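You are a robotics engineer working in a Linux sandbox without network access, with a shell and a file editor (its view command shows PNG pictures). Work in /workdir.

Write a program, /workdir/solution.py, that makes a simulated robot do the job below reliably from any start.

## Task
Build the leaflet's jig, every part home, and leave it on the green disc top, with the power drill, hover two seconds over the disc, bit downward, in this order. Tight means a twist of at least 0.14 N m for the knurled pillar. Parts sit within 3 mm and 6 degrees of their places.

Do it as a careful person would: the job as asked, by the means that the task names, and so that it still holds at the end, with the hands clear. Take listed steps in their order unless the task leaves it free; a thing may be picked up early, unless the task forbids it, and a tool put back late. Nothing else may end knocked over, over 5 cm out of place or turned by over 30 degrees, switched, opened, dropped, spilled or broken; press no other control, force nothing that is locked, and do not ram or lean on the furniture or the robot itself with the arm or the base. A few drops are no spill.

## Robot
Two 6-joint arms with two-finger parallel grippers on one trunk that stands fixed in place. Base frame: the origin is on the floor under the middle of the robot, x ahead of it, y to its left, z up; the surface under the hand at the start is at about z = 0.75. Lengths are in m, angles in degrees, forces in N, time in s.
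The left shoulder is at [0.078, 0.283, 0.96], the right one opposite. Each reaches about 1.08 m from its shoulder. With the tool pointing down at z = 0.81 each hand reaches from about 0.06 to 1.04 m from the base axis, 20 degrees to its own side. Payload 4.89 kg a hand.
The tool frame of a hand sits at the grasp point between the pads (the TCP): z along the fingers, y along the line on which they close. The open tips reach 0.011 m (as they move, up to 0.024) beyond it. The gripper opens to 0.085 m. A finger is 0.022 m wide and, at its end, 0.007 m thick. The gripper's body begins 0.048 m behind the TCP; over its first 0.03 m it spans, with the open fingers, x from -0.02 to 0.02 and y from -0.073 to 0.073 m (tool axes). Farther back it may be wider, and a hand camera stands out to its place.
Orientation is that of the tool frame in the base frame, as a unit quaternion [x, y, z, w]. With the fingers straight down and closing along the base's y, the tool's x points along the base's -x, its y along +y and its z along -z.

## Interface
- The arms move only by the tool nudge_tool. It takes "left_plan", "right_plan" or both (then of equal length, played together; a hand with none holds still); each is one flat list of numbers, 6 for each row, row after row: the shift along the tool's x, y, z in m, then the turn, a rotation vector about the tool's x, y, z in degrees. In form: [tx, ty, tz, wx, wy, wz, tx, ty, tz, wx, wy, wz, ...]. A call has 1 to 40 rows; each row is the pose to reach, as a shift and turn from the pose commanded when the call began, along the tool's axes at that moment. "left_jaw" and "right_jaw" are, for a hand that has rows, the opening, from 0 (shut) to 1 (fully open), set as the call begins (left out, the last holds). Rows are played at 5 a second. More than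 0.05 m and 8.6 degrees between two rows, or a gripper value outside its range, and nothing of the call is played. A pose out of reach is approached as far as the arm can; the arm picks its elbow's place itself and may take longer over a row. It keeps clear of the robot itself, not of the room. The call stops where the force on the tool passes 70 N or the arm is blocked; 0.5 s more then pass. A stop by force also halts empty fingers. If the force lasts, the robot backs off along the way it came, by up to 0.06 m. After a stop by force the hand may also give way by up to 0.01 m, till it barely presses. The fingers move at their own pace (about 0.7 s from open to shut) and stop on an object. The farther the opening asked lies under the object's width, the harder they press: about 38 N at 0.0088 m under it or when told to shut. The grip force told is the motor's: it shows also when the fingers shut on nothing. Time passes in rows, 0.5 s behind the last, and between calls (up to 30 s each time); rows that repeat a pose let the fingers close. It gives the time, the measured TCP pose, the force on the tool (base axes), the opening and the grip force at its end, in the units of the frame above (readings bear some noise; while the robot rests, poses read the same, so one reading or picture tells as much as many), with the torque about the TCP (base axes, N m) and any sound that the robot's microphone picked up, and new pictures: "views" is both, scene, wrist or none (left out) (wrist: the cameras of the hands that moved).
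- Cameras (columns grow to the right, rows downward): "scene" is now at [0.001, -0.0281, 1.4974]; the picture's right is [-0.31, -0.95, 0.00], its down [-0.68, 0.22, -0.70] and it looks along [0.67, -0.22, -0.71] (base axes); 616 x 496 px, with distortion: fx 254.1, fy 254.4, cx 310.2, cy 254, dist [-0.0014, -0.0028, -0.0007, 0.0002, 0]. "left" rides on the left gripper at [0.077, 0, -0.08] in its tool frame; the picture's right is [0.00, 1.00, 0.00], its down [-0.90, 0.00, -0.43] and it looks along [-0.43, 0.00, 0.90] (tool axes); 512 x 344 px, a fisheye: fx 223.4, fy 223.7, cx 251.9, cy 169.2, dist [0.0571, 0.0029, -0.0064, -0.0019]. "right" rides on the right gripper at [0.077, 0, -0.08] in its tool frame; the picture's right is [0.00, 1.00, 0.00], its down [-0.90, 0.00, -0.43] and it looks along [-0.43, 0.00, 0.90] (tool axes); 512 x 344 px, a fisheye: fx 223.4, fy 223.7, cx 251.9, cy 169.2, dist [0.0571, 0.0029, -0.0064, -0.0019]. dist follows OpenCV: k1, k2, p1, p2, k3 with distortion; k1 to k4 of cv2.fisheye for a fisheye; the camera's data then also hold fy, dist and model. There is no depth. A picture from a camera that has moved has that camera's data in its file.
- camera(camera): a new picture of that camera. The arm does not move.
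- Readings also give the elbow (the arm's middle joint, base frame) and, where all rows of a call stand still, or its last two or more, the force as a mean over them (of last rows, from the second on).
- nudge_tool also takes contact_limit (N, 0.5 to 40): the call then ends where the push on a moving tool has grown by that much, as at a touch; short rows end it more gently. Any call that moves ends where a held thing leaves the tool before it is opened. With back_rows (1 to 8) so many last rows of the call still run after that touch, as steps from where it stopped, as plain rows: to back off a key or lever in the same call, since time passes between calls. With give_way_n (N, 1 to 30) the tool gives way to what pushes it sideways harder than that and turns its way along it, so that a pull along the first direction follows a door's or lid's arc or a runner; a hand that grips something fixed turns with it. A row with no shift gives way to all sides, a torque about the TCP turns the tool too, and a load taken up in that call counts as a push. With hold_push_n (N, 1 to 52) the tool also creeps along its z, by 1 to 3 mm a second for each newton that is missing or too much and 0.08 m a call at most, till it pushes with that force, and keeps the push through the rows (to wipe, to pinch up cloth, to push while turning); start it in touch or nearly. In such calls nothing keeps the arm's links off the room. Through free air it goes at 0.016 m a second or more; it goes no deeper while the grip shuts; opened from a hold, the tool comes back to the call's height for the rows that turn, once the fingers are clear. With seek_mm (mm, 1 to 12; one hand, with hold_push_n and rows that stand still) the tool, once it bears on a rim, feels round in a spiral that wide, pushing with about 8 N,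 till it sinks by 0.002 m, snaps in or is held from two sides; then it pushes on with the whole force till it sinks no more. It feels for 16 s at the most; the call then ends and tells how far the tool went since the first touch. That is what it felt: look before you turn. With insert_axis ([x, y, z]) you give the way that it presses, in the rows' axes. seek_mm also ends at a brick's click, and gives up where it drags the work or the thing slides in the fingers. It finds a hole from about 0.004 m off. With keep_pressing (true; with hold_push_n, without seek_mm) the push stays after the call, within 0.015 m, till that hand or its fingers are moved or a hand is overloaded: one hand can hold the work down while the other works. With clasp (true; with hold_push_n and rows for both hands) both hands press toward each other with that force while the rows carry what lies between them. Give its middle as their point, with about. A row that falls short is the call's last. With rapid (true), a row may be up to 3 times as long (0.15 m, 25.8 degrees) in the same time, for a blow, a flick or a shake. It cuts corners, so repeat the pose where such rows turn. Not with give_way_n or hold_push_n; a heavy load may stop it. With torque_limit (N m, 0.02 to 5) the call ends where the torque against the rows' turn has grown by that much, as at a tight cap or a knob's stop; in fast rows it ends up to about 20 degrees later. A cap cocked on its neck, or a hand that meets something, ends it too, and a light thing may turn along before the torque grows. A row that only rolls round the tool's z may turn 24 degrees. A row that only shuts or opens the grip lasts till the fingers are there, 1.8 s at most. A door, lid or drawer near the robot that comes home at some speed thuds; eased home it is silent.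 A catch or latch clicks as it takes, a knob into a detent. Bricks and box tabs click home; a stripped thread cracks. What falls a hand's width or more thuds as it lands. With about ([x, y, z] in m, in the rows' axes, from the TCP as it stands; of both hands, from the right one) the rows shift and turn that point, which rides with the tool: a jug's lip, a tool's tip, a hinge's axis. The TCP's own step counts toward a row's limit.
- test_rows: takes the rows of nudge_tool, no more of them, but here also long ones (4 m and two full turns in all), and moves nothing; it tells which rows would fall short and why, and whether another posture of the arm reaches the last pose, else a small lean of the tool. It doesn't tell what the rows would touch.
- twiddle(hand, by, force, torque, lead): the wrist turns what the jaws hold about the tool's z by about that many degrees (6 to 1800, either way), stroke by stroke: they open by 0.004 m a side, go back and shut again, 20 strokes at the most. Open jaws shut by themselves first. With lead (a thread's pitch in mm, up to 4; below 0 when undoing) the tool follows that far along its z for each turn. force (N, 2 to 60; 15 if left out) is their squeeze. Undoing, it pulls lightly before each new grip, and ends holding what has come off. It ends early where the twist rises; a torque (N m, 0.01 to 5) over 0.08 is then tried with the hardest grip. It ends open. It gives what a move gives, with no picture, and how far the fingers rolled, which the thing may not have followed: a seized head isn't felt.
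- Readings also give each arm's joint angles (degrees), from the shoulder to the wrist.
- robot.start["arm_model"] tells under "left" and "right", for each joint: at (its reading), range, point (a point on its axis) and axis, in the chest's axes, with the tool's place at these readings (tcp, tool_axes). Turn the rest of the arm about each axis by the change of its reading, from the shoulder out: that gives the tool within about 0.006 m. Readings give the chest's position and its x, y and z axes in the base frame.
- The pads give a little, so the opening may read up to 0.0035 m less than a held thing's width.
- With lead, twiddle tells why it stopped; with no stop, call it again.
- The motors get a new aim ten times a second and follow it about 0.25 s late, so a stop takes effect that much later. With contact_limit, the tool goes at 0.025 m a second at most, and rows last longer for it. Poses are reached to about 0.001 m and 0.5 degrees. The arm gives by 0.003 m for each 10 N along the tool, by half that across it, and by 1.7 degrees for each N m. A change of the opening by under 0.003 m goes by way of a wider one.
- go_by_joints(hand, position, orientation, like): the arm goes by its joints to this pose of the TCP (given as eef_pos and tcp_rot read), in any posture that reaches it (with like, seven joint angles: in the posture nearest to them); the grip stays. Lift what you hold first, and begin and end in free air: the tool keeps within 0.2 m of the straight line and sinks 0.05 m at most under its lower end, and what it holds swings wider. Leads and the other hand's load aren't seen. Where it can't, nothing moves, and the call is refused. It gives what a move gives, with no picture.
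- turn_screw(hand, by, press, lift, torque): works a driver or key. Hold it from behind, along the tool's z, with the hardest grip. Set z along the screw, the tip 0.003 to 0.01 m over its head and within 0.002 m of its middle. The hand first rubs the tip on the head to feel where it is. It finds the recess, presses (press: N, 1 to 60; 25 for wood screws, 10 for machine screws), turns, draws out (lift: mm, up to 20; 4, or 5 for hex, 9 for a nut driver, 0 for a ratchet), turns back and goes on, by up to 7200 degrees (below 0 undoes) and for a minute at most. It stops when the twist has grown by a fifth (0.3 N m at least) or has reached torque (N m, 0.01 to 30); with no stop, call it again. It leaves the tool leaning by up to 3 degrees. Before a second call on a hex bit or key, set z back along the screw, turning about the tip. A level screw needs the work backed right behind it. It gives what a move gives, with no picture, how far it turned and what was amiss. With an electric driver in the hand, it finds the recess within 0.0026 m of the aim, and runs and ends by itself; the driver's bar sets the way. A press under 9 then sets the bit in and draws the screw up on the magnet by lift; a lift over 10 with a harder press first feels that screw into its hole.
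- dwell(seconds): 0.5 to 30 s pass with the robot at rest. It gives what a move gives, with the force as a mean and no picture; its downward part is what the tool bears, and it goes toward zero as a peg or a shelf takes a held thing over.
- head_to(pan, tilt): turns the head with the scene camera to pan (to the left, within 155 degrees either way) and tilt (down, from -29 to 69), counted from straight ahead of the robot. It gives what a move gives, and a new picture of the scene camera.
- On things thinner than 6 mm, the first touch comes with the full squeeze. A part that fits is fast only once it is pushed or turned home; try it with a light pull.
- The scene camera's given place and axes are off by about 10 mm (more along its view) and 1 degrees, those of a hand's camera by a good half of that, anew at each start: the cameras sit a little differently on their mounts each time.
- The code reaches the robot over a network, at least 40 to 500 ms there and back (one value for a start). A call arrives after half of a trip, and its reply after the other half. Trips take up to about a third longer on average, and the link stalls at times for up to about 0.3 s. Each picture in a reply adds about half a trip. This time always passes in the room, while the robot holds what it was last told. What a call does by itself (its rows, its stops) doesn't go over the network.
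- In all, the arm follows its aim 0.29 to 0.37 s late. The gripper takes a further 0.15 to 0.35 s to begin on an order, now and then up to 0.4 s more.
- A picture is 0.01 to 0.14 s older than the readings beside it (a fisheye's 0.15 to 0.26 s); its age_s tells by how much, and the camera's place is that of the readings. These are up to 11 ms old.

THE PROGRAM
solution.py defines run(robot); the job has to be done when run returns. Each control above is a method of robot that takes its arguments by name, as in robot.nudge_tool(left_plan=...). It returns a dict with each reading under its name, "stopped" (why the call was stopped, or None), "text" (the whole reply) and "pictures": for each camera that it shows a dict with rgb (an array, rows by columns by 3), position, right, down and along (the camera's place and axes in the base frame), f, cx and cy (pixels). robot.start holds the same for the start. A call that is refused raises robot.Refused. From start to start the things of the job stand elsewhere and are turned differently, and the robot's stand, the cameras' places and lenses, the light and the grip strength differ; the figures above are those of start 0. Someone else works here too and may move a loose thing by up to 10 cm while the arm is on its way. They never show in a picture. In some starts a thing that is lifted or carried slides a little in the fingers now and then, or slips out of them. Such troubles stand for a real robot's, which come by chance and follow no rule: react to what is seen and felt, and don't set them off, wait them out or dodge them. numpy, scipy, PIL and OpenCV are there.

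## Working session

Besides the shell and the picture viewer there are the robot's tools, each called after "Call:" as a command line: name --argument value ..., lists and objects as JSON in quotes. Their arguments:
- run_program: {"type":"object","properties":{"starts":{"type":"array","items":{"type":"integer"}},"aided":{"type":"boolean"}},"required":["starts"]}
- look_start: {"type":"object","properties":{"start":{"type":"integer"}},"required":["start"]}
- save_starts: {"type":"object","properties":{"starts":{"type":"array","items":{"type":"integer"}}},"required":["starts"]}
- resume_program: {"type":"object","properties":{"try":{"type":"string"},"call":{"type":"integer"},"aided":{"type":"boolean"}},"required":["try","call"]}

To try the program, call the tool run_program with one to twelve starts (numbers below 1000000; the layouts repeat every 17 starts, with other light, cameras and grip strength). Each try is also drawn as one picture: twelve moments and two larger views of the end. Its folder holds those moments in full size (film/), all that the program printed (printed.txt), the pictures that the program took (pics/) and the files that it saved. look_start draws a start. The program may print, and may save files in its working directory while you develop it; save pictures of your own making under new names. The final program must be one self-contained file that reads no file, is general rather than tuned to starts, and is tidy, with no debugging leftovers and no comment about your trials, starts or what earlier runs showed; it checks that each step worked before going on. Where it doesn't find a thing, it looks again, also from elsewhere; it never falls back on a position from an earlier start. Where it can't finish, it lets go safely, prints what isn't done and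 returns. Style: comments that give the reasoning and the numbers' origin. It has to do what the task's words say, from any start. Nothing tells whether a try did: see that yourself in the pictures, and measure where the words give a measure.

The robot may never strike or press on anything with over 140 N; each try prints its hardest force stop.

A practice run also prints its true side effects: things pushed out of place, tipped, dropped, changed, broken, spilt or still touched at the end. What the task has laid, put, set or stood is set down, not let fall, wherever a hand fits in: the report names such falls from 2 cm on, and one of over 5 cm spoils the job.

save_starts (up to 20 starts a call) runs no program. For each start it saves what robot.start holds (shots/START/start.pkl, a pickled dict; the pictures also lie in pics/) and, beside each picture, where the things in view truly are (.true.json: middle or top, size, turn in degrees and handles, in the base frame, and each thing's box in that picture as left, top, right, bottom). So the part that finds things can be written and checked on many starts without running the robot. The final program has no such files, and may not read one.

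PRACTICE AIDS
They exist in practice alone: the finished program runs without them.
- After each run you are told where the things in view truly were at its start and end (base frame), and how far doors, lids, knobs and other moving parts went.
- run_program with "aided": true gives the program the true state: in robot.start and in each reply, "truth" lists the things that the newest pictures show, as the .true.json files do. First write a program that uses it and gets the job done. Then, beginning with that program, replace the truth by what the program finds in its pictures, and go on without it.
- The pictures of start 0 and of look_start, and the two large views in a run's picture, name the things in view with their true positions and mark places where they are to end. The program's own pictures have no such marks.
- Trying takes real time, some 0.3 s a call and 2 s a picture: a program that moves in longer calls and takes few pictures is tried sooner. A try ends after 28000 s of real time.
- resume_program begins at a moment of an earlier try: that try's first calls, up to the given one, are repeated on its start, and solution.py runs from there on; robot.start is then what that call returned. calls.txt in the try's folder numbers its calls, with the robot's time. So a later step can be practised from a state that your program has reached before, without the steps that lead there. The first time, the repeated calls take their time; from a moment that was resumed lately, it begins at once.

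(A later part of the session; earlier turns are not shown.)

```bash
cd /workdir && cat src/30_hand.py
```

```text
# ---------------------------------------------------------------- the room and the arms

CLEARANCE = 0.008  # of a thing that is carried low: the arm cuts a corner by half of that


class Room:
    """The things found so far, for the arms to keep clear of: the robot's own moves don't heed the room."""

    def __init__(self):
        self.disc = None
        self.things = {}  # name: (pose, shape)

    def gap(self, balls, skip=()):
        """The least distance of balls (rows of x, y, z, radius) from all things but those named."""
        points = balls[:, :3]
        gaps = [points[:, 2] - (0 if "table" in skip else TABLE_Z)]
        if self.disc is not None and "disc" not in skip:
            out, over = np.linalg.norm(points[:, :2] - self.disc[:2], axis=1), points[:, 2] - DISC_Z
            shoulder = 0.6 * (out - DISC_TOP_RADIUS) + 0.8 * over - 0.015  # a cone that covers the rounded edge
            gaps.append(np.max([out - DISC_RADIUS, over, shoulder], 0))
        for name, (pose, shape) in self.things.items():
            local = (points - pose.place) @ turn("z", pose.yaw)
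            for middle, half, rounding in () if name in skip else shape:
                over = abs(local - middle) - half
                gaps.append(np.linalg.norm(np.maximum(over, 0), axis=1) + np.minimum(over.max(1), 0) - rounding)
        return float((np.min(gaps, 0) - balls[:, 3]).min())


def balls_of(pose, shape):
    """Balls that fill a shape so closely that no part fits between them."""
    balls = []
    for middle, half, rounding in shape:
        lines = [np.linspace(-h, h, int(np.ceil(2 * h / (0.015 + 3 * rounding))) + 1) for h in half]
        balls += [(*within(pose, np.add(middle, spot)), rounding) for spot in itertools.product(*lines)]
    return np.array(balls)


def moved(balls, place, axes):
    return np.hstack([balls[:, :3] @ axes.T + place, balls[:, 3:]])


def held(balls, place, axes):
    """Balls in the axes of the tool that holds them."""
    return np.hstack([(balls[:, :3] - place) @ axes, balls[:, 3:]])


def gripper_balls(width, slack):
    """Balls that cover the gripper's body, its camera and its fingers, in the tool's axes.

    The fingertips' balls are smaller by `slack`: they may come that much nearer to things than the rest.
    """
    tip = finger_reach(width)
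    balls = [(0, 0, -0.1, 0.037), (0.082, 0, -0.095, 0.024), (0.05, 0, -0.1, 0.018), (-0.038, 0, -0.098, 0.02)]
    for side in (-1, 1):
        balls += [(x, side * (width / 2 + 0.004), tip - back, 0.004 - slack)
                  for x in (-0.007, 0.007) for back in (0.004, 0.018)]
        balls += [(0, side * (width / 2 + 0.008), tip - 0.036, 0.015), (0, side * (width / 2 + 0.014), -0.045, 0.02),
                  (0, side * 0.05, -0.068, 0.023), (0, side * 0.018, -0.068, 0.023)]
    return np.array(balls)


class Arm:
    """Reach and clearance of one arm. A goal is a tool pose, (place, axes).

    From the robot's arm model: upper arm 0.425 and forearm 0.392 long, a step of 0.134 inward, a neck of 0.1,
    and 0.242 from the wrist's middle to the TCP. The arm keeps its elbow up, as it starts.
    """

    def __init__(self, start, side, room):
        self.side, self.room = side, room
        self.root = np.add(start["arm_model"][side]["point"][0], start["chest position"])
        self.outward = np.sign(self.root[1])
        self.place = None  # of the TCP
        self.load = np.zeros((0, 4))  # what the hand carries, as balls in the tool's axes

    def handy(self, yaw):
        """Of the two yaws at which the fingers close along the same line, the one that turns the wrist less."""
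        return wrap(yaw + 20 * self.outward, 180) - 20 * self.outward

    def posture(self, place, axes):
        """The last joint's angle, and balls that cover the links, or None where the arm can't work."""
        wrist = place - 0.242 * axes[:, 2]
        span = max(apart(wrist, self.root), 0.2)
        out = heading(bearing(wrist - self.root) + self.outward * np.degrees(np.arcsin(0.134 / span)))
        left = np.array([-out[1], out[0], 0])
        neck = np.cross(axes[:, 2], left)
        square = np.linalg.norm(neck)  # near zero, two wrist joints line up
        neck /= square + 1e-9
        roll = np.degrees(np.arctan2(neck @ axes[:, 1], -neck @ axes[:, 0]))
        knuckle = wrist - 0.1 * neck
        end = knuckle + self.outward * 0.134 * left
        reach = np.linalg.norm(end - self.root)
        if span < 0.25 or square < 0.35 or abs(roll) > 172 or not 0.2 < reach < 0.808:  # just within the limits
            return roll, None
        along = (end - self.root) / reach
        part = (0.425 ** 2 - 0.392 ** 2 + reach ** 2) / (2 * reach)
        elbow = self.root + along * part + np.cross(along, left) * np.sqrt(0.425 ** 2 - part ** 2)
        links = ((elbow, end, 10, 0.045), (end + self.outward * 0.02 * left, knuckle, 5, 0.045),
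                 (knuckle - 0.025 * neck, wrist, 4, 0.045),
                 (wrist - 0.025 * axes[:, 2], place - 0.13 * axes[:, 2], 5, 0.043))  # (from, to, balls, radius)
        return roll, np.vstack([np.linspace((*a, r), (*b, r), n) for a, b, n, r in links])

    def route(self, goals, step=0.045, swing=8.0):
        """Rows from the first goal through the others, within the robot's limits of 0.05 m and 8.6 degrees."""
        rows = []
        for (p, a), (q, b) in zip(goals, goals[1:]):
            # The shortest turn may cross the last joint's end stop: then that joint's share is laid out apart.
            first, last = self.posture(p, a)[0], self.posture(q, b)[0]
            if abs(last - first) < 120:
                first = last = 0.0
            a = a @ turn("z", -first)
            rotation = Rotation.from_matrix(a.T @ b @ turn("z", -last)).as_rotvec()
            angle = np.degrees(np.linalg.norm(rotation)) + abs(last - first)
            n = int(max(np.linalg.norm(q - p) / step, angle / swing)) + 1
            for t in np.arange(1, n + 1) / n:
                axes = a @ Rotation.from_rotvec(rotation * t).as_matrix() @ turn("z", first + (last - first) * t)
                rows.append((p + (q - p) * t, axes))
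        return rows

    def gap(self, goals, width, skip=(), load=None, slack=0.0):
        """The least clearance on the way through the goals; -1 out of reach. The gripper may touch `skip`."""
        gripper = np.vstack([gripper_balls(width, slack), self.load if load is None else load])
        rolls = [self.posture(*goal)[0] for goal in goals]
        if load is not None and np.any(abs(np.diff(rolls)) >= 120):  # the wrist would unwind and tip the load
            return -1.0
        least, before = 1.0, None
        for place, axes in goals[:1] + self.route(goals, 0.025, 12.0):
            roll, links = self.posture(place, axes)
            if links is not None and (before is None or abs(roll - before) < 90):
                least = min(least, self.room.gap(links))
            elif place is not self.place:  # where the arm stands, it may be a little beyond the planning's limits
                return -1.0
            least = min(least, self.room.gap(moved(gripper, place, axes), skip))
            before = roll
        return least

    def way(self, start, goal, *body):
        """Goals of a clear way, or None: straight, else slantwise up, over the things or round them.

        `body` is what `gap` takes after its goals.
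        """
        ends = min(self.gap([start], *body), self.gap([goal], *body)) - 0.002
        back = heading(bearing(self.root - goal[0]))
        ways = [[goal]]
        ways += [[(at(start[0] + (goal[0] - start[0]) * t, goal[0][2]), goal[1]), goal] for t in (0.5, 0.35, 0.2)]
        ways += [[(at(place + back * away, max(place[2], z)), axes) for place, axes in (start, goal)] + [goal]
                 for z in (0.86, 0.89, 0.92, 0.96, 1.04, 1.12) for away in (0.0, 0.08, 0.16)]
        return next((way for need in (0.02, 0.008) for way in ways
                     if self.gap([start] + way, *body) > np.clip(ends, -0.01, need)), None)


# opening: before the grip. weight: the push that shows that the thing is borne. entry: its pose and shape.
# miss: from the planned grip to the TCP, in the tool's axes.
Hold = namedtuple("Hold", "grip opening width weight entry miss")


class Hand(Arm):
    """Moves, grips and looks."""

    def __init__(self, robot, side, room):
        super().__init__(robot.start, side, room)
        self.robot = robot
        self.mount, self.balance = np.zeros(6), np.ones(3)
        self.heard = ""
        self.thing = None  # the name of what it holds
        self.hold = None
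        self.trail = []  # the goals that it has passed with that thing
        self.lost = None  # (name, place) of what last fell out of the fingers
        self.read(robot.start)

    def read(self, reply):
        self.reply = reply
        self.place = np.array(reply[self.side + "_eef_pos"])
        self.axes = Rotation.from_quat(reply[self.side + "_tcp_rot"]).as_matrix()
        self.aim = self.now  # the commanded pose, from which the robot counts its rows
        self.width = reply[self.side + "_width"]
        self.force = np.array(reply.get(self.side + "_mean force", reply[self.side + "_wrist_force"]))
        self.twist = -np.dot(reply[self.side + "_ft_torque"], self.axes[:, 2])  # that the hand puts on, round its z
        self.heard += "".join(line for line in reply["text"].split("\n") if line.startswith("heard"))

    @property
    def now(self):
        return self.place, self.axes

    def play(self, rows, opening=None, **options):
        """Plays rows of shifts and turns in the tool's axes. Returns why the call stopped, or None."""
        options[self.side + "_plan"] = [float(v) for row in rows for v in row]
        if opening is not None:
            options[self.side + "_jaw"] = float(np.clip(opening / OPENING, 0, 1))
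        place, axes = self.aim
        place, axes = place + axes @ rows[-1][:3], axes @ Rotation.from_rotvec(rows[-1][3:], degrees=True).as_matrix()
        try:
            self.read(self.robot.nudge_tool(**options))
        except self.robot.Refused as why:
            raise Trouble(f"a move was refused: {why}") from None
        # Each move ends with a fresh error of about 0.001, so only a larger miss corrects the aim at once.
        miss = np.linalg.norm(place - self.place)
        if not self.reply["stopped"] and "hold_push_n" not in options and miss < 0.01:
            self.aim = place + (self.place - place) * np.interp(miss, (0.0018, 0.003), (0.25, 0.8)), axes
        return self.reply["stopped"]

    def go(self, *goals, step=0.045, swing=8.0, opening=None, **options):
        """Straight lines through the goals. Only a move that was meant to touch may be stopped."""
        left = goals
        while left:
            start, start_axes = self.aim
            rows = self.route([self.aim, *left], step, swing)
            count = min(39, int(160 / swing)) if len(rows) > 20 else 20  # a call turns by less than a half turn
            rows, left = rows[:count] + rows[-1:] * (len(rows) <= count), rows[count:]
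            stopped = self.play([(*(place - start) @ start_axes,
                                  *Rotation.from_matrix(start_axes.T @ axes).as_rotvec(degrees=True))
                                 for place, axes in rows], opening, **options)
            if self.thing:
                self.trail += rows[:np.argmin([np.linalg.norm(p - self.place) for p, _ in rows])] if stopped else rows
            self.check()
            if stopped and not options:
                raise Trouble(f"the {self.side} hand was stopped: {stopped}")
            if stopped:
                return stopped
        return None

    def travel(self, goal, opening=None, **pace):
        way = self.way(self.now, goal, max(self.width, opening or 0))
        if way is None:
            raise Trouble(f"the {self.side} hand has no clear way")
        self.go(*way, opening=opening, **pace)

    def carry_low(self, *goals):
        """Carries the held thing over the goals' places, slowly and close over all that lies between.

        A turned part that falls even 0.05 can roll off the table. Carried low, it stays where it slips.
        """
        balls = np.vstack([gripper_balls(self.width, 0), self.load])

        def lowest(place, axes):
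            around = np.vstack([moved(balls, at(place, 0) + CLEARANCE * heading(a), axes) for a in range(0, 360, 90)])
            z = TABLE_Z
            while (gap := self.room.gap(around + (0, 0, z, 0))) < CLEARANCE - 1e-4:
                z += max(CLEARANCE - gap, 0.001)
            return at(place, z), axes

        rows = [lowest(*row) for row in [self.aim] + self.route([self.aim, *goals], CLEARANCE, 4.0)]
        # Each step is cleared by a little more than the last, as the thing may have slid down meanwhile.
        rows = [raised(row, 0.15 * max(row[0][2] - rows[0][0][2], 0)) for row in rows]
        if max(place[2] for place, _ in rows) > self.place[2] + 0.1 or self.gap(rows, self.width) < 0.003:
            self.go(raised(self.aim, 0.025), step=0.01)  # something tall is in the way
            self.travel(raised(goals[-1], 0.025))
            return
        self.go(rows[0], step=0.01)
        if self.go(*rows[1:], contact_limit=4):
            raise Trouble(f"the {self.thing} met something on its way")

    def feel(self, shift, limit):
        """Moves till it pushes with `limit`; rows of 0.003 end that gently. Tells whether it touched."""
        return self.go((self.aim[0] + shift, self.aim[1]), step=0.003, swing=4.0, contact_limit=limit) is not None

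    def rest(self, opening=None, rows=3, **options):
        return self.play(np.zeros((rows, 6)), opening, **options)

    def holds(self, width, doubt=0.0055):
        """The pads give by up to 0.0035, and a thing may sit a little askew."""
        return abs(self.width - width) < doubt and self.reply[self.side + "_grasp_force"] > 8

    def grasp(self, grip, thing, width, weight, doubt=0.0055):
        """Feels its way to the grip from just before it, and shuts the fingers.

        0.0095 under the width gives the full grip. If the thing slips, the fingers then can't snap at a part of it.
        """
        if self.feel(grip[0] - self.aim[0], 6) and (grip[0] - self.place) @ grip[1][:, 2] > 0.004:
            raise Trouble(f"the fingers met something on the way to the {thing}")
        opening = self.width
        self.rest(width - doubt - 0.004)
        if not self.holds(width, doubt):
            self.rest(opening)
            raise Trouble(f"the fingers missed the {thing}")
        miss = (self.place - grip[0]) @ self.axes * (1, 0, 1)  # along y the fingers centre the thing
        self.hold = Hold(grip, opening, self.width, weight, self.room.things.pop(thing), miss)
        self.thing, self.load, self.trail = thing, held(balls_of(*self.hold.entry), *self.now), []

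    def placing(self, goal):
        """The goal that brings the held thing to where the planned grip would have it."""
        return goal[0] + goal[1] @ self.hold.miss, goal[1]

    def check(self):
        """After each move: is the thing still between the fingers?"""
        thing = self.thing
        if thing is None or self.holds(self.hold.width):
            return
        self.rest()  # the fingers may still be on their way
        if self.width > 0.004 and self.holds(self.width):
            self.hold = self.hold._replace(width=self.width)
            raise Trouble(f"the {thing} shifted in the fingers")
        self.lost = thing, self.place
        self.let_go(self.hold.opening)
        raise Trouble(f"the {thing} slipped out of the fingers")

    def let_go(self, opening):
        self.thing, self.load = None, self.load[:0]
        self.rest(opening)

    def set_down(self, goal, doubt):
        """Lowers the thing till something bears its weight, and lets go if that is within `doubt` of the goal."""
        goal, weight = self.placing(goal), self.hold.weight
        self.go((at(goal[0], self.aim[0][2]), goal[1]), step=0.015, swing=4.0)
        if not self.feel(goal[0] - UP * (0.011 + GIVE * weight) - self.aim[0], weight):
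            raise Trouble(f"nothing bears the {self.thing}")
        slid = self.place[2] - goal[0][2]
        if slid > doubt:
            raise Trouble(f"something lies under the {self.thing}")
        if slid > 0.004:  # it settles between loosened fingers, which go back to where they are known to come free
            self.let_go(self.width + 0.008)
            self.feel(-UP * slid, 8)
        self.let_go(self.hold.opening)

    def put_back(self, higher=0.0):
        """Retraces the way that the held thing came, and sets it down where it was taken."""
        thing, grip = self.thing, self.hold.grip
        trail = list(itertools.takewhile(lambda goal: np.linalg.norm(goal[0] - self.place) > 0.02, self.trail))
        way = [raised(goal, higher) for goal in trail[::-1] if apart(goal[0], grip[0]) > 0.003]
        self.go(raised(self.aim, 2 * higher), *way, step=0.05, swing=8.5)
        self.set_down(grip, 0.04)
        self.room.things[thing] = self.hold.entry

    def withdraw(self):
        """Frees the hand and draws it back into free air. What it holds may have slid down, or sit in a hole."""
        if self.thing:
            self.put_back(0.01)
        for _ in range(3):
            if self.gap([self.now], self.width) < 0.015:
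                self.go(backed(self.now, 0.04), step=0.02)

    def look(self):
        reply = self.robot.camera(camera=self.side)
        return View(reply["pictures"][self.side], self.mount, self.balance, self.width)

    def look_at(self, target, distances, yaws, leans=(0, 15, 30), sides=(0.0,), sight=10):
        """A picture from the first clear pose that has the target `sight` degrees off the fingers' direction.

        The picture's middle lies at 25 degrees; beyond it the fingers begin to hide things.
        """
        for distance, lean, side, yaw in itertools.product(distances, leans, sides, yaws):
            axes = tool(yaw, lean)
            goal = target + axes @ ((0, side, 0) - CAMERA_AT - distance * turn("y", -sight) @ UP), axes
            if self.gap([goal], OPENING) > 0.02 and self.way(self.now, goal, self.width):
                self.travel(goal)
                if self.width < 0.065:  # the fingers would hide the picture's middle
                    self.rest(OPENING)
                return self.look()
        return None
```

```bash
cd /workdir && cat dev/wrap.py dev/ev.sh dev/x_dropjig.py build.sh; ls runs | tail -30; ls dev
```

```text
# ==== development logging (not part of the final program)
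import pickle as _pickle, sys as _sys, time as _time, traceback as _tb
_SHARES = []
_LOG, _VIEWS, _TRUTH, _ERR = [], [], {}, []
def _r(v, n=4): return np.round(np.asarray(v, float), n).tolist()
def _who():
    names = [f.name for f in _tb.extract_stack() if f.name not in ('<module>', '<listcomp>', '<genexpr>', 'run', '_run', 'attempt', '_who', '_log') and not f.name.startswith('_')]
    return '/'.join(names[-5:])
def _log(s): _LOG.append(s)
def _truth(o):
    for t in o.get('truth') or []:
        if 'centre' not in t or 'tilt' not in t or 'disc' in t['name']: continue
        seen = _TRUTH.setdefault(t['name'], [])
        key = (*t['centre'], t['yaw'] if 'jig' in t['name'] or 'power' in t['name'] else 0, t['tilt'])
        if key not in seen[-3:]:
            seen.append(key); _log(f"        TRUE {t['name']} {t['centre']} yaw {t['yaw']} tilt {t['tilt']}")
_play, _look = Hand.play, Hand.look
def _play2(self, rows, opening=None, **k):
    meant = self.aim[0] + self.aim[1] @ rows[-1][:3]
    out = _play(self, rows, opening, **k); o = self.reply
    if not out and 'hold_push_n' not in k: _ERR.append((np.linalg.norm(rows[-1][:3]), *(self.place - meant)))
    known = ('time_s', 'left_', 'right_', 'chest', 'head pan', 'left joints', 'right joints', 'truth')
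    extra = [l[:200] for l in o['text'].split('\n') if l and not l.startswith(known)]
    tilt = np.degrees(np.arccos(np.clip(-self.axes[2, 2], -1, 1)))
    _log(f"{o['time_s']:.1f} {self.side[0]} {_who()} n={len(rows)} {'' if opening is None else round(opening,3)}{k or ''} p={_r(self.place)} yaw={bearing(self.axes[:,1])-90:.1f} lean={tilt:.1f} F={_r(self.force,1)} T={o[self.side+'_ft_torque']} w={self.width} g={o[self.side+'_grasp_force']} {extra or ''}")
    return out
def _look2(self):
    o = self.robot.camera(camera=self.side)
    _VIEWS.append(dict(who=_who(), side=self.side, pic=o['pictures'][self.side], mount=self.mount, balance=self.balance, width=self.width, place=self.place, axes=self.axes, truth=o.get('truth'), time=o.get('time_s')))
    _log(f"      view {len(_VIEWS)-1} {_who()}"); _truth(o)
    return View(o['pictures'][self.side], self.mount, self.balance, self.width)
Hand.play, Hand.look = _play2, _look2
def _spy(name, show):
    f = globals()[name]
    def _g(*a, **k):
        out = f(*a, **k)
        if name == 'fit_plates' and len(a) < 3: _SHARES.append(round(float(out[2]), 2)); return out
        _log(f"      {name} {show(out)} {_SHARES or ''}"); _SHARES.clear(); return out
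    globals()[name] = _g
_pose = lambda p: p and f"{_r(p.place)} {p.yaw:.1f}"
_spy('fit_plates', lambda o: f"{[(p.name, _pose(q)) for p, q in o[0].items()]} {_r(o[1]) or ''} share {o[2]:.2f}")
_spy('fit_part', lambda o: f"{_r(o[0].middle)} tilt {tilt_of(o[0].axis):.0f} az {bearing(o[0].axis):.0f} {_r(o[1], 2)}")
_spy('match_plate', _pose); _spy('shows_mark', str)
_spy('spot_drill', _pose); _spy('spot_board', _pose)
_spy('spot_disc', lambda o: f"{_r(o[0])} {o[1]:.2f}")
_spy('spot_parts', lambda o: [_r(p[:2], 3) for p in o[:4]])
_scores = PartSight.scores
def _scores2(self, lie, shifts):
    out = _scores(self, lie, shifts)
    who = _sys._getframe(1).f_code.co_name
    if who in ('approach_part', 'height_over_seat'): _log(f"      score {who} {out.max():.2f}")
    return out
PartSight.scores = _scores2
_over_seat = Job.over_seat
def _over_seat2(self, *a, **k):
    out = _over_seat(self, *a, **k); _log(f"      over_seat {out if out is None else round(out * 1000, 2)}"); return out
Job.over_seat = _over_seat2
_tighten = Job.tighten
def _tighten2(self, grip):
    n = len(_LOG); out = _tighten(self, grip)
    _log(f"      TIGHT {out} " + ' '.join(l.split('T=')[1].split(']')[0].split(', ')[2] for l in _LOG[n:] if ' n=1 ' in l)); return out
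Job.tighten = _tighten2
_rwu = Job.note_face
def _rwu2(self, view):
    p = mottling(view, self.plates[BRIDGE]); _log(f"      face {p @ self.top_face:.2f} {p[::-1] @ self.top_face:.2f}"); return _rwu(self, view)
Job.note_face = _rwu2
_attempt = Job.attempt
def _attempt2(self, step, *a):
    t = max(self.left.reply['time_s'], self.right.reply['time_s'])
    _log(f"==== {step.__name__} {a} t={t}")
    _STATES.append((step.__name__, repr(a), t, _CALLS[0], repr(_plain({k: v for k, v in vars(self).items() if k not in ('robot', 'left', 'right', 'room')})), repr(_plain(vars(self.room))),
        [repr(_plain({k: v for k, v in vars(h).items() if k not in ('robot', 'room', 'reply')})) for h in (self.left, self.right)]))
    return _attempt(self, step, *a)
_STATES, _CALLS = [], [0]
class _Code(str):
    def __repr__(self): return str(self)
def _plain(v):
    for n in ('BASE', 'BRIDGE', 'PILLAR', 'BUSH'):
        if v is globals()[n]: return _Code(n)
    if isinstance(v, np.ndarray): return _Code(f"np.array({v.tolist()}).reshape({v.shape})")
    if isinstance(v, np.generic): return v.item()
    if hasattr(v, '_fields'): return _Code(f"{type(v).__name__}(*{[_plain(x) for x in v]!r})")
    if isinstance(v, dict): return {_plain(k): _plain(x) for k, x in v.items()}
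    if isinstance(v, (list, tuple, set)): return type(v)(_plain(x) for x in v)
    return v
class _Counting:
    def __init__(self, robot): self._r = robot
    def __getattr__(self, n):
        f = getattr(self._r, n)
        if n in ('start', 'Refused'): return f
        def g(**k):
            _CALLS[0] += 1; o = f(**k)
            if n == 'dwell':
                for c in ('scene', 'right'):
                    q = self._r.camera(camera=c)
                    for t in q.get('truth') or []:
                        if 'drill' in t['name'] and 'bush' not in t['name']: _log(f"        HOVER {t['name']} {t.get('centre')} yaw {t.get('yaw')} tilt {t.get('tilt')}")
            return o
        return g
Job.attempt = _attempt2
_print = print
def print(*a):
    _print(*a); _log('!!!! ' + ' '.join(map(str, a)))
_run = run
def run(robot):
    try: _run(_Counting(robot))
    finally:
        np.save('err.npy', np.array(_ERR)); open('log.txt', 'w').write('\n'.join(_LOG) + '\n'); _pickle.dump(_VIEWS, open('views.pkl', 'wb')); _pickle.dump(_STATES, open('states.pkl', 'wb'))
#!/bin/bash
# ev.sh RUN PATTERN BEFORE AFTER [nth]: log lines round a message
f=$(ls -d /workdir/runs/$1*|sort|head -1)/log.txt
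n=$(grep -n -- "$2" $f | sed -n "${5:-1}p" | cut -d: -f1)
sed -n "$((n>$3?n-$3:1)),$((n+$4))p" $f | sed -E 's#[a-z_]+/([a-z_]+/[a-z_]+ n=)#\1#; s#[a-z_]+/([a-z_]+/[a-z_]+ n=)#\1#; s#[a-z_]+/([a-z_]+/[a-z_]+ n=)#\1#; s/, /,/g; s/contact_limit/cl/; s/torque_limit/tl/; s/hold_push_n/push/; s/^ +//; s/(view [0-9]+) .*/\1/; s/stopped in row/row/; s/ \((left|right) hand\)//; s/the force on the tool changed by as much as was asked.*/touch/; s/; the commanded.*//' | cut -c1-${W:-190}

_travel = Hand.travel
_DROPPED = []
def _travel2(self, goal, opening=None, **pace):
    if self.thing == 'base' and self.side == 'right' and not _DROPPED:
        _DROPPED.append(1)
        way = self.way(self.now, goal, self.width)
        rows = self.route([self.aim, *way], 0.045, 6.0)
        top = next(i for i, r in enumerate(rows) if r[0][2] > goal[0][2] - 0.005)
        k = 1 + int(abs(self.robot.start['left_eef_pos'][1]) * 1e4) % (top + 1)
        _log(f"INJECT at row {k} of {len(rows)}, top {top}: {_r(rows[k-1][0])}")
        self.go(*rows[:k], **pace)
        thing, self.thing = self.thing, None
        self.go(*rows[k:], opening=0.066, **pace)
        self.rest(0.045); self.thing = thing; self.check()
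    return _travel(self, goal, opening, **pace)
Hand.travel = _travel2
Job.hover_drill = lambda self: None
#!/bin/bash
# usage: build.sh [dev]
cd /workdir; cat src/*.py > solution.py; [ "$1" = dev ] && cat dev/wrap.py >> solution.py; [ -n "$2" ] && cat $2 >> solution.py
python3 -c "import ast;ast.parse(open('/workdir/solution.py').read())"; python3 -m pyflakes solution.py 2>/dev/null; wc -l solution.py
029_start108
029_start109
029_start110
029_start111
030_start60
030_start61
030_start62
030_start63
030_start64
030_start65
031_start66
031_start67
031_start68
031_start69
031_start70
031_start71
031_start72
031_start73
032_start78
032_start79
032_start80
032_start81
032_start82
032_start83
032_start84
032_start85
032_start86
032_start88
032_start90
032_start93
cam0.py
d1.py
data.py
e20.py
e21.py
e22.py
e23.py
e24.py
e25.py
e26.py
e27.py
e28.py
e29.py
ed.py
ev.sh
ex1.py
ex2.py
ex3.py
ex4.py
ex5.py
ex6.py
ex7.py
extra.py
h1.py
inhand.py
layouts.py
lg.sh
lib0.py
lib1.py
mont.py
mounts.pkl
p1.py
p10.py
p11.py
p2.py
p3.py
p4.py
p5.py
p6.py
p7.py
p8.py
p9.py
plan1.py
plan2.py
plan3.py
plan4.py
q1.py
q10.py
q11.py
q12.py
q13.py
q14.py
q2.py
q20.py
q21.py
q22.py
q23.py
q24.py
q25.py
q26.py
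q27.py
q3.py
q4.py
q5.py
q6.py
q7.py
q8.py
q9.py
resume.py
seat.pkl
state.py
vw.py
wrap.py
x_dropjig.py
x_flip.py
x_inv.py
x_twist.py
```

```bash
cd /workdir && grep -n '!!!!\|====' runs/032_start80/log.txt | cut -c1-150; W=200 dev/ev.sh 032_start80 "slipped out" 16 75
```

```text
1:==== survey () t=0.0
48:==== fit_pillar (0,) t=65.8
127:==== fit_pillar (3,) t=234.8
159:!!!! fit pillar: the pillar 2 did not go in
256:==== fit_bridge () t=505.9
280:!!!! fit bridge: the bridge slipped out of the fingers
320:==== fit_bush (1,) t=582.0
347:!!!! fit bush: the bush 1 slipped out of the fingers
390:!!!! fit bush: the bush did not click in
425:!!!! fit bush: the bush 1 slipped out of the fingers
475:!!!! fit bush: the bush did not click in
501:!!!! fit bush: there is no room to take the fallen bush 1
519:!!!! fit bush: there is no room to take the fallen bush 1
537:!!!! fit bush: there is no room to take the fallen bush 1
555:!!!! fit bush: there is no room to take the fallen bush 1
556:==== return_drill () t=940.2
557:==== clear_hands () t=940.2
559:!!!! Not done: fit bush, fit bush, jig to disc, hover drill
TRUE jig board [0.691,0.21,0.76] yaw -90.0 tilt 0
match_plate [0.7521,0.2158,0.784] -108.3 [0.61,0.38,0.38,0.61]
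515.9 l travel/go n=3  p=[0.6808,0.1647,0.8696] yaw=-91.5 lean=0.3 F=[0.7,-0.5,0.6] T=[-0.01,-0.04,0.01] w=0.0853 g=0.2 
view 34
match_plate [0.6814,0.2127,0.782] -92.3 [0.86,0.34,0.38,0.86]
face 0.94 -0.19
518.2 l travel/go n=3 0.056 p=[0.6801,0.2127,0.844] yaw=-92.1 lean=0.1 F=[-0.1,0.4,0.0] T=[-0.02,-0.02,0.01] w=0.0564 g=0.1 
view 35
match_plate [0.6813,0.2123,0.782] -92.3 [0.88,0.33,0.39,0.88]
520.5 l take_plate/go n=3  p=[0.681,0.2134,0.823] yaw=-91.9 lean=0.1 F=[-0.8,0.0,0.3] T=[-0.01,0.02,-0.04] w=0.0564 g=0.0 
523.8 l feel/go n=11 {'cl': 6} p=[0.6816,0.2119,0.7971] yaw=-91.9 lean=0.5 F=[-0.2,-0.5,0.6] T=[0.02,-0.05,0.02] w=0.0564 g=0.0 ["row 11: touch
525.8 l grasp/rest n=3 0.031 p=[0.6813,0.212,0.7975] yaw=-92.1 lean=0.4 F=[-1.2,0.1,1.1] T=[-0.08,0.06,-0.1] w=0.0399 g=29.8 
527.7 l carry_low/go n=4  p=[0.6812,0.2123,0.819] yaw=-92.1 lean=0.5 F=[0.9,-1.2,-1.2] T=[0.01,0.03,0.0] w=0.0399 g=29.9 
531.5 l carry_low/go n=6 {'cl': 4} p=[0.6756,0.2415,0.8252] yaw=-108.1 lean=0.2 F=[0.3,-0.4,-0.3] T=[0.02,0.0,0.02] w=0.0307 g=0.0 ['row 6: the held thing left the tool
533.1 l check/rest n=3  p=[0.6756,0.2415,0.8252] yaw=-108.1 lean=0.2 F=[0.0,-0.2,-0.2] T=[-0.03,-0.03,0.05] w=0.0307 g=0.0 
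535.1 l let_go/rest n=3 0.056 p=[0.6756,0.2415,0.8252] yaw=-108.1 lean=0.2 F=[-0.1,-0.1,0.1] T=[0.0,0.03,0.0] w=0.0563 g=0.1 
!!!! fit bridge: the bridge slipped out of the fingers
537.1 l travel/go n=4  p=[0.7383,0.1744,0.9031] yaw=-108.1 lean=0.2 F=[0.3,-0.5,-0.2] T=[0.03,0.04,-0.01] w=0.0563 g=0.0 
539.3 l look_at/rest n=3 0.085 p=[0.7383,0.1746,0.9031] yaw=-108.1 lean=0.2 F=[-0.0,0.1,-0.1] T=[0.01,0.0,-0.06] w=0.0851 g=0.0 
view 36
TRUE jig base [0.752,0.214,0.777] yaw -108.0 tilt 0
TRUE jig bridge [0.676,0.241,0.776] yaw -108.0 tilt 0
TRUE knurled pillar [0.733,0.155,0.794] yaw 50.0 tilt 0
match_plate None [0.0,0.0,0.0,0.21]
541.5 l travel/go n=2  p=[0.7383,0.1712,0.8713] yaw=-108.1 lean=0.2 F=[0.0,-0.6,-0.4] T=[0.04,0.0,-0.01] w=0.0851 g=0.2 
view 37
match_plate [0.7526,0.2156,0.784] -107.7 [0.62,0.41,0.36,0.62]
543.8 l travel/go n=3  p=[0.6738,0.194,0.8676] yaw=-92.3 lean=0.3 F=[0.3,-0.4,0.2] T=[0.04,0.0,-0.01] w=0.0851 g=0.0 
view 38
match_plate [0.6767,0.2419,0.782] -108.1 [0.11,0.04,0.14,0.94]
face 0.93 -0.19
546.2 l travel/go n=3 0.056 p=[0.6769,0.2422,0.8417] yaw=-108.0 lean=0.2 F=[0.0,0.0,0.6] T=[0.02,0.01,-0.01] w=0.0566 g=0.1 
view 39
match_plate [0.6764,0.2418,0.782] -108.1 [0.86,0.34,0.39,0.86]
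548.3 l take_plate/go n=2  p=[0.677,0.2422,0.8235] yaw=-108.1 lean=0.1 F=[0.0,-0.4,-0.1] T=[0.03,-0.03,0.02] w=0.0566 g=0.0 
551.6 l feel/go n=11 {'cl': 6} p=[0.677,0.2422,0.7952] yaw=-108.1 lean=0.1 F=[-0.5,0.5,0.5] T=[0.0,-0.04,-0.01] w=0.0566 g=0.0 
553.8 l grasp/rest n=3 0.031 p=[0.6769,0.2423,0.7952] yaw=-108.1 lean=0.2 F=[0.0,-0.2,0.2] T=[0.08,-0.02,-0.05] w=0.0401 g=30.0 
555.8 l carry_low/go n=4  p=[0.6765,0.2421,0.8187] yaw=-108.0 lean=0.1 F=[0.3,0.1,-2.8] T=[-0.03,0.01,0.01] w=0.0401 g=30.1 
557.9 l carry_low/go n=5 {'cl': 4} p=[0.6759,0.2395,0.8176] yaw=-107.6 lean=0.1 F=[-0.3,0.4,-2.1] T=[0.01,-0.01,0.0] w=0.0401 g=29.9 
view 40
TRUE jig bridge [0.675,0.238,0.798] yaw -108.0 tilt 0
match_plate [0.7525,0.2153,0.784] -107.8 [0.39,0.17,0.34]
560.2 l carry_low/go n=2  p=[0.6761,0.2402,0.8183] yaw=-107.5 lean=0.1 F=[0.2,-0.9,-2.0] T=[-0.02,0.0,-0.03] w=0.0401 g=30.4 
566.3 l carry_low/go n=12 {'cl': 4} p=[0.7521,0.2152,0.8537] yaw=-107.5 lean=0.1 F=[0.5,0.0,-1.4] T=[0.01,-0.02,-0.02] w=0.0401 g=29.6 
567.8 l enter/go n=2  p=[0.7524,0.2165,0.8542] yaw=-107.5 lean=0.1 F=[0.1,0.2,-2.1] T=[-0.02,0.0,0.02] w=0.0401 g=29.9 
571.3 l feel/go n=13 {'cl': 4} p=[0.7527,0.2165,0.8233] yaw=-107.6 lean=0.1 F=[0.1,-0.4,0.1] T=[0.02,0.03,-0.02] w=0.0401 g=30.1 ["row 13: touch
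573.3 l fit_bridge/rest n=5 {'push': 10} p=[0.7527,0.2165,0.8233] yaw=-107.6 lean=0.1 F=[-1.7,0.4,6.7] T=[0.0,0.1,-0.04] w=0.0401 g=30.0 
576.2 l let_go/rest n=3 0.056 p=[0.7527,0.2165,0.8233] yaw=-107.6 lean=0.1 F=[-0.2,0.1,-0.2] T=[-0.02,0.0,0.0] w=0.0562 g=0.0 
578.0 l fit_bridge/go n=4  p=[0.7514,0.217,0.8636] yaw=-107.6 lean=0.1 F=[0.1,0.2,-0.1] T=[-0.01,-0.02,-0.03] w=0.0562 g=0.0 
579.7 l travel/go n=3  p=[0.74,0.1752,0.9003] yaw=-107.6 lean=0.1 F=[0.9,-0.6,0.3] T=[0.01,0.01,0.02] w=0.0562 g=0.1 
582.0 l look_at/rest n=3 0.085 p=[0.74,0.1752,0.9011] yaw=-107.6 lean=0.1 F=[-0.1,-0.1,0.2] T=[-0.02,-0.01,0.01] w=0.0853 g=0.0 
view 41
TRUE jig bridge [0.752,0.215,0.804] yaw -108.0 tilt 0
TRUE drill bush [0.606,0.175,0.77] yaw 0.0 tilt 0
TRUE knurled pillar [0.771,0.274,0.794] yaw -37.0 tilt 0
match_plate [0.7531,0.2165,0.811] -107.6 [0.73,0.36,0.37,0.73]
==== fit_bush (1,) t=582.0
584.2 l travel/go n=2  p=[0.7395,0.1713,0.8982] yaw=-107.6 lean=0.1 F=[0.2,1.0,0.3] T=[0.04,0.01,0.01] w=0.0853 g=0.0 
view 42
match_plate [0.753,0.2165,0.811] -107.6 [0.78,0.34,0.38,0.78]
589.0 l travel/go n=15  p=[0.6258,0.2922,1.0544] yaw=0.1 lean=0.1 F=[-0.8,0.1,-0.2] T=[0.0,0.0,-0.03] w=0.0853 g=0.0 
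view 43
591.7 l travel/go n=5  p=[0.6264,0.1308,1.0529] yaw=0.0 lean=0.2 F=[0.3,0.0,-0.2] T=[0.01,0.02,0.01] w=0.0853 g=0.0 
view 44
594.4 l travel/go n=5  p=[0.6241,-0.008,1.0559] yaw=0.0 lean=0.1 F=[-0.3,0.1,-0.3] T=[0.01,0.0,0.0] w=0.0853 g=0.1 
view 45
spot_board [0.6915,0.211,0.77] -0.0 
spot_parts [[0.848,0.144],[0.556,0.314],[0.847,0.234],[0.511,0.314]] 
spot_parts [[0.604,0.174],[0.526,0.156]] 
598.6 l travel/go n=7  p=[0.6811,0.1758,0.8776] yaw=0.0 lean=0.1 F=[0.6,0.4,0.0] T=[0.04,-0.01,-0.01] w=0.0853 g=0.1 
view 46
601.7 l travel/go n=7  p=[0.5991,0.1808,0.8556] yaw=-44.9 lean=0.1 F=[-0.3,0.3,-0.1] T=[0.01,-0.01,0.02] w=0.0853 g=0.1 
view 47
fit_part [0.6063,0.1757,0.776] tilt 0 az 0 [0.66,0.63] 
608.0 l travel/go n=7 0.046 p=[0.6063,0.1761,0.8459] yaw=0.0 lean=0.0 F=[0.8,0.3,0.0] T=[-0.01,-0.02,0.0] w=0.0461 g=0.0 
view 48
score approach_part 0.56
610.1 l approach_part/go n=2  p=[0.6063,0.176,0.8262] yaw=-0.1 lean=0.0 F=[-0.8,0.0,0.2] T=[0.02,0.0,0.01] w=0.0461 g=0.0 
613.5 l feel/go n=12 {'cl': 6} p=[0.6066,0.1755,0.7956] yaw=-0.1 lean=0.0 F=[0.0,0.2,0.1] T=[0.05,0.01,-0.01] w=0.0461 g=0.1 
615.8 l grasp/rest n=3 0.015 p=[0.6066,0.1754,0.7957] yaw=-0.1 lean=0.0 F=[0.0,0.0,0.2] T=[0.0,-0.02,0.0] w=0.0238 g=28.9 
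617.7 l carry_low/go n=3  p=[0.6072,0.1752,0.8161] yaw=-0.1 lean=0.0 F=[0.2,0.4,0.4] T=[-0.02,0.02,0.02] w=0.0143 g=0.0 
618.8 l check/rest n=3  p=[0.6072,0.1752,0.816] yaw=-0.1 lean=0.0 F=[-0.0,-0.4,0.4] T=[0.0,0.0,0.0] w=0.0143 g=0.0 ['row 1: the held thing left the tool
621.0 l let_go/rest n=3 0.046 p=[0.6072,0.1752,0.816] yaw=-0.1 lean=0.0 F=[0.0,0.1,-0.2] T=[-0.03,0.02,0.01] w=0.0461 g=0.1 
!!!! fit bush: the bush 1 slipped out of the fingers
625.2 l travel/go n=15  p=[0.7389,0.1717,0.8982] yaw=-107.7 lean=0.2 F=[0.3,0.2,0.5] T=[0.03,-0.01,0.03] w=0.0461 g=0.1 
627.4 l look_at/rest n=3 0.085 p=[0.7388,0.1718,0.8982] yaw=-107.7 lean=0.2 F=[0.1,-0.2,0.1] T=[0.01,0.02,0.04] w=0.085 g=0.0 
view 49
TRUE drill bush [0.605,0.173,0.774] yaw 1.0 tilt 15
match_plate [0.753,0.2166,0.811] -107.6 [0.74,0.36,0.35,0.76]
632.1 l travel/go n=15  p=[0.6241,0.2893,1.0537] yaw=0.1 lean=0.2 F=[0.3,0.9,-0.4] T=[0.04,-0.01,-0.01] w=0.085 g=0.1 
view 50
634.8 l travel/go n=5  p=[0.6227,0.1295,1.0536] yaw=0.0 lean=0.2 F=[0.5,0.2,0.1] T=[0.0,-0.01,0.0] w=0.085 g=0.0 
```

```bash
cd /workdir && sed -n 362,480p runs/032_start80/log.txt | sed -E 's#[a-z_]+/([a-z_]+/[a-z_]+ n=)#\1#; s#[a-z_]+/([a-z_]+/[a-z_]+ n=)#\1#; s#[a-z_]+/([a-z_]+/[a-z_]+ n=)#\1#; s/, /,/g; s/contact_limit/cl/; s/hold_push_n/push/; s/^ +//; s/(view [0-9]+) .*/\1/; s/stopped in row/row/; s/ \((left|right) hand\)//; s/the force on the tool changed by as much as was asked.*/touch/; s/; the commanded.*//' | grep -v 'travel/go\|look_at/rest\|^view\|spot_' | cut -c1-300
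```

```text
fit_part [0.606,0.1722,0.776] tilt 0 az 0 [0.61,0.49] 
score approach_part 0.57
653.0 l approach_part/go n=3  p=[0.6068,0.1719,0.8261] yaw=0.0 lean=0.1 F=[0.6,-0.1,-0.2] T=[-0.04,0.01,0.0] w=0.0462 g=0.1 
656.5 l feel/go n=12 {'cl': 6} p=[0.6065,0.1709,0.7964] yaw=0.0 lean=0.2 F=[0.0,0.0,0.6] T=[-0.02,0.02,0.01] w=0.0462 g=0.0 
658.5 l grasp/rest n=3 0.015 p=[0.6066,0.1714,0.7965] yaw=0.0 lean=0.2 F=[0.0,0.6,-0.0] T=[0.04,0.03,0.0] w=0.0258 g=32.7 
660.6 l carry_low/go n=4  p=[0.606,0.1716,0.8165] yaw=0.0 lean=0.1 F=[-0.1,0.8,-0.8] T=[0.01,-0.01,-0.01] w=0.0258 g=33.1 
667.9 l carry_low/go n=20 {'cl': 4} p=[0.7208,0.2214,0.8628] yaw=-79.7 lean=0.0 F=[1.5,0.0,-0.9] T=[0.01,0.02,0.02] w=0.0258 g=32.4 
670.9 l carry_low/go n=8 {'cl': 4} p=[0.7596,0.238,0.8641] yaw=-107.6 lean=0.1 F=[-0.3,-0.7,0.2] T=[-0.02,-0.03,0.0] w=0.0258 g=32.9 
TRUE drill bush [0.761,0.239,0.842] yaw -106.0 tilt 15
TRUE drill bush [0.526,0.155,0.762] yaw 54.0 tilt 0
match_plate [0.7531,0.2163,0.811] -107.5 [0.37,0.07,0.19]
673.0 l enter/go n=2  p=[0.7595,0.2379,0.8641] yaw=-107.6 lean=0.1 F=[0.2,-0.4,-1.2] T=[0.0,0.03,-0.03] w=0.0258 g=32.8 
675.8 l feel/go n=12 {'cl': 4} p=[0.7587,0.2365,0.8442] yaw=-107.6 lean=0.1 F=[-1.0,-0.3,-0.1] T=[-0.05,0.0,0.0] w=0.0253 g=33.1 ["row 9: touch
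677.9 l fit_bush/rest n=5 {'push': 14} p=[0.759,0.2358,0.8417] yaw=-107.6 lean=0.3 F=[-2.8,-1.5,10.8] T=[0.05,0.09,0.01] w=0.0239 g=27.6 
680.5 l let_go/rest n=3 0.036 p=[0.759,0.2358,0.8418] yaw=-107.6 lean=0.1 F=[-0.1,-0.2,0.4] T=[0.04,0.01,-0.02] w=0.0368 g=0.2 
682.1 l fit_bush/go n=3  p=[0.7587,0.2369,0.8697] yaw=-107.6 lean=0.1 F=[0.5,0.6,0.1] T=[0.02,0.01,-0.01] w=0.0368 g=0.1 
685.6 l feel/go n=10 {'cl': 4} p=[0.7596,0.2378,0.8576] yaw=-107.6 lean=0.1 F=[-0.4,-0.2,0.9] T=[-0.01,-0.02,0.02] w=0.0 g=26.1 ["row 5: touch
687.7 l over_seat/rest n=5 {'push': 18} p=[0.7602,0.238,0.8566] yaw=-107.6 lean=0.1 F=[-1.4,0.6,15.0] T=[-0.06,0.11,0.03] w=0.0 g=22.7 
689.5 l over_seat/go n=4  p=[0.7592,0.2368,0.8774] yaw=-107.7 lean=0.3 F=[-0.2,-0.4,0.6] T=[0.02,-0.01,0.0] w=0.0 g=26.5 
over_seat 9.6
!!!! fit bush: the bush did not click in
TRUE drill bush [0.758,0.232,0.817] yaw -99.0 tilt 35
match_plate [0.7532,0.2164,0.811] -107.5 [0.7,0.31,0.33,0.7]
698.9 l feel/go n=10 {'cl': 4} p=[0.7587,0.2379,0.8573] yaw=-107.6 lean=0.4 F=[0.5,0.4,0.3] T=[-0.04,0.03,-0.01] w=0.0 g=25.2 ["row 5: touch
700.8 l over_seat/go n=4  p=[0.7589,0.2387,0.888] yaw=-107.6 lean=0.4 F=[0.8,-1.1,0.6] T=[0.01,-0.05,-0.02] w=0.0 g=25.1 
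over_seat 10.3
fit_part [0.7556,0.2312,0.8257] tilt 39 az 132 [0.26,0.56] 
score approach_part 0.26
736.4 l approach_part/go n=3  p=[0.7438,0.2435,0.8722] yaw=-228.0 lean=19.4 F=[-0.8,0.0,0.5] T=[0.01,-0.04,0.01] w=0.037 g=0.0 
739.6 l feel/go n=11 {'cl': 6} p=[0.7515,0.2354,0.8438] yaw=-228.0 lean=19.4 F=[0.5,0.7,0.6] T=[0.03,-0.02,0.03] w=0.037 g=0.1 
741.6 l grasp/rest n=3 0.008 p=[0.751,0.2356,0.8492] yaw=-227.9 lean=19.7 F=[-2.6,0.5,8.1] T=[0.01,0.05,0.01] w=0.0193 g=30.1 
743.5 l carry_low/go n=3  p=[0.7515,0.2361,0.856] yaw=-227.9 lean=19.6 F=[-0.6,-0.3,-0.1] T=[0.02,0.02,0.02] w=0.0067 g=0.2 ['row 3: the held thing left the tool
745.2 l check/rest n=3  p=[0.7515,0.2361,0.8559] yaw=-227.9 lean=19.6 F=[-0.2,0.1,0.1] T=[-0.02,0.02,0.03] w=0.0067 g=0.2 
747.5 l let_go/rest n=3 0.037 p=[0.7515,0.2361,0.8559] yaw=-227.9 lean=19.6 F=[0.2,-0.1,0.0] T=[0.02,0.01,-0.01] w=0.0369 g=0.1 
!!!! fit bush: the bush 1 slipped out of the fingers
TRUE jig bridge [0.753,0.214,0.804] yaw -108.0 tilt 0
TRUE drill bush [0.758,0.232,0.817] yaw -98.0 tilt 37
match_plate [0.7533,0.2159,0.811] -107.6 [0.68,0.32,0.34,0.68]
fit_part [0.7583,0.228,0.817] tilt 0 az 0 [0.4,0.35] 
score approach_part 0.36
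789.3 l approach_part/go n=3  p=[0.7588,0.2284,0.866] yaw=60.0 lean=0.2 F=[0.0,0.4,-0.7] T=[0.03,-0.03,-0.01] w=0.0461 g=0.1 
792.5 l feel/go n=11 {'cl': 6} p=[0.7584,0.2281,0.8363] yaw=60.0 lean=0.2 F=[-0.1,0.1,-0.1] T=[0.01,0.0,0.0] w=0.0461 g=0.1 
795.4 l grasp/rest n=3 0.015 p=[0.7581,0.2283,0.8366] yaw=60.1 lean=0.4 F=[-1.7,0.8,-0.2] T=[0.0,0.06,-0.01] w=0.0225 g=29.9 
797.5 l carry_low/go n=3  p=[0.7587,0.2281,0.8569] yaw=60.0 lean=0.4 F=[-0.1,-0.4,-0.4] T=[0.0,0.03,0.03] w=0.0225 g=30.0 
802.6 l carry_low/go n=20 {'cl': 4} p=[0.7593,0.2322,0.8564] yaw=-17.9 lean=0.3 F=[-0.1,-0.2,-0.3] T=[0.0,0.0,0.02] w=0.0225 g=30.3 
807.8 l carry_low/go n=20 {'cl': 4} p=[0.7598,0.2357,0.8562] yaw=-95.8 lean=0.3 F=[0.0,-0.1,-0.9] T=[-0.04,0.01,-0.01] w=0.0225 g=29.5 
809.6 l carry_low/go n=4 {'cl': 4} p=[0.7593,0.237,0.857] yaw=-107.4 lean=0.4 F=[-0.2,-0.4,-0.2] T=[0.02,0.04,-0.02] w=0.0225 g=29.8 
TRUE jig base [0.753,0.214,0.777] yaw -108.0 tilt 0
TRUE jig bridge [0.754,0.214,0.804] yaw -108.0 tilt 0
TRUE knurled pillar [0.734,0.155,0.794] yaw 50.0 tilt 0
TRUE drill bush [0.759,0.234,0.839] yaw 99.0 tilt 35
TRUE knurled pillar [0.772,0.273,0.794] yaw -37.0 tilt 0
TRUE drill bush [0.526,0.155,0.762] yaw 54.0 tilt 0
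match_plate [0.7546,0.2157,0.811] -107.9 [0.31,0.04,0.16]
811.9 l enter/go n=2  p=[0.7603,0.2366,0.8564] yaw=-107.4 lean=0.4 F=[0.4,0.3,-0.4] T=[-0.02,-0.01,0.01] w=0.0225 g=30.3 
814.6 l feel/go n=10 {'cl': 4} p=[0.7604,0.2371,0.8393] yaw=-107.4 lean=0.3 F=[0.8,1.0,-0.3] T=[0.0,0.02,0.01] w=0.0225 g=29.6 ["row 9: touch
816.7 l fit_bush/rest n=5 {'push': 14} p=[0.7609,0.2386,0.8378] yaw=-107.4 lean=0.2 F=[-0.2,3.1,10.7] T=[-0.03,0.0,0.02] w=0.0225 g=30.0 
819.0 l let_go/rest n=3 0.036 p=[0.761,0.239,0.8378] yaw=-107.4 lean=0.3 F=[-0.0,0.2,0.3] T=[-0.02,-0.01,-0.03] w=0.0365 g=0.1 
820.6 l fit_bush/go n=3  p=[0.7606,0.2369,0.8662] yaw=-107.9 lean=0.5 F=[0.6,-0.2,-1.2] T=[0.01,-0.01,0.0] w=0.0365 g=0.1 
824.6 l feel/go n=10 {'cl': 4} p=[0.7597,0.2365,0.8578] yaw=-107.8 lean=0.5 F=[-0.7,-0.4,0.3] T=[-0.01,0.01,0.01] w=0.0 g=24.7 ["row 5: touch
826.6 l over_seat/rest n=5 {'push': 18} p=[0.7598,0.2361,0.8574] yaw=-108.0 lean=0.3 F=[-3.7,0.8,15.4] T=[0.07,0.09,-0.05] w=0.0 g=23.4 
828.5 l over_seat/go n=4  p=[0.7599,0.2372,0.879] yaw=-108.0 lean=0.5 F=[-0.1,-0.3,0.5] T=[0.03,0.01,-0.01] w=0.0 g=24.7 
over_seat 10.4
!!!! fit bush: the bush did not click in
TRUE drill bush [0.761,0.239,0.817] yaw 102.0 tilt 41
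match_plate [0.7542,0.2152,0.811] -108.0 [0.61,0.38,0.35,0.61]
```

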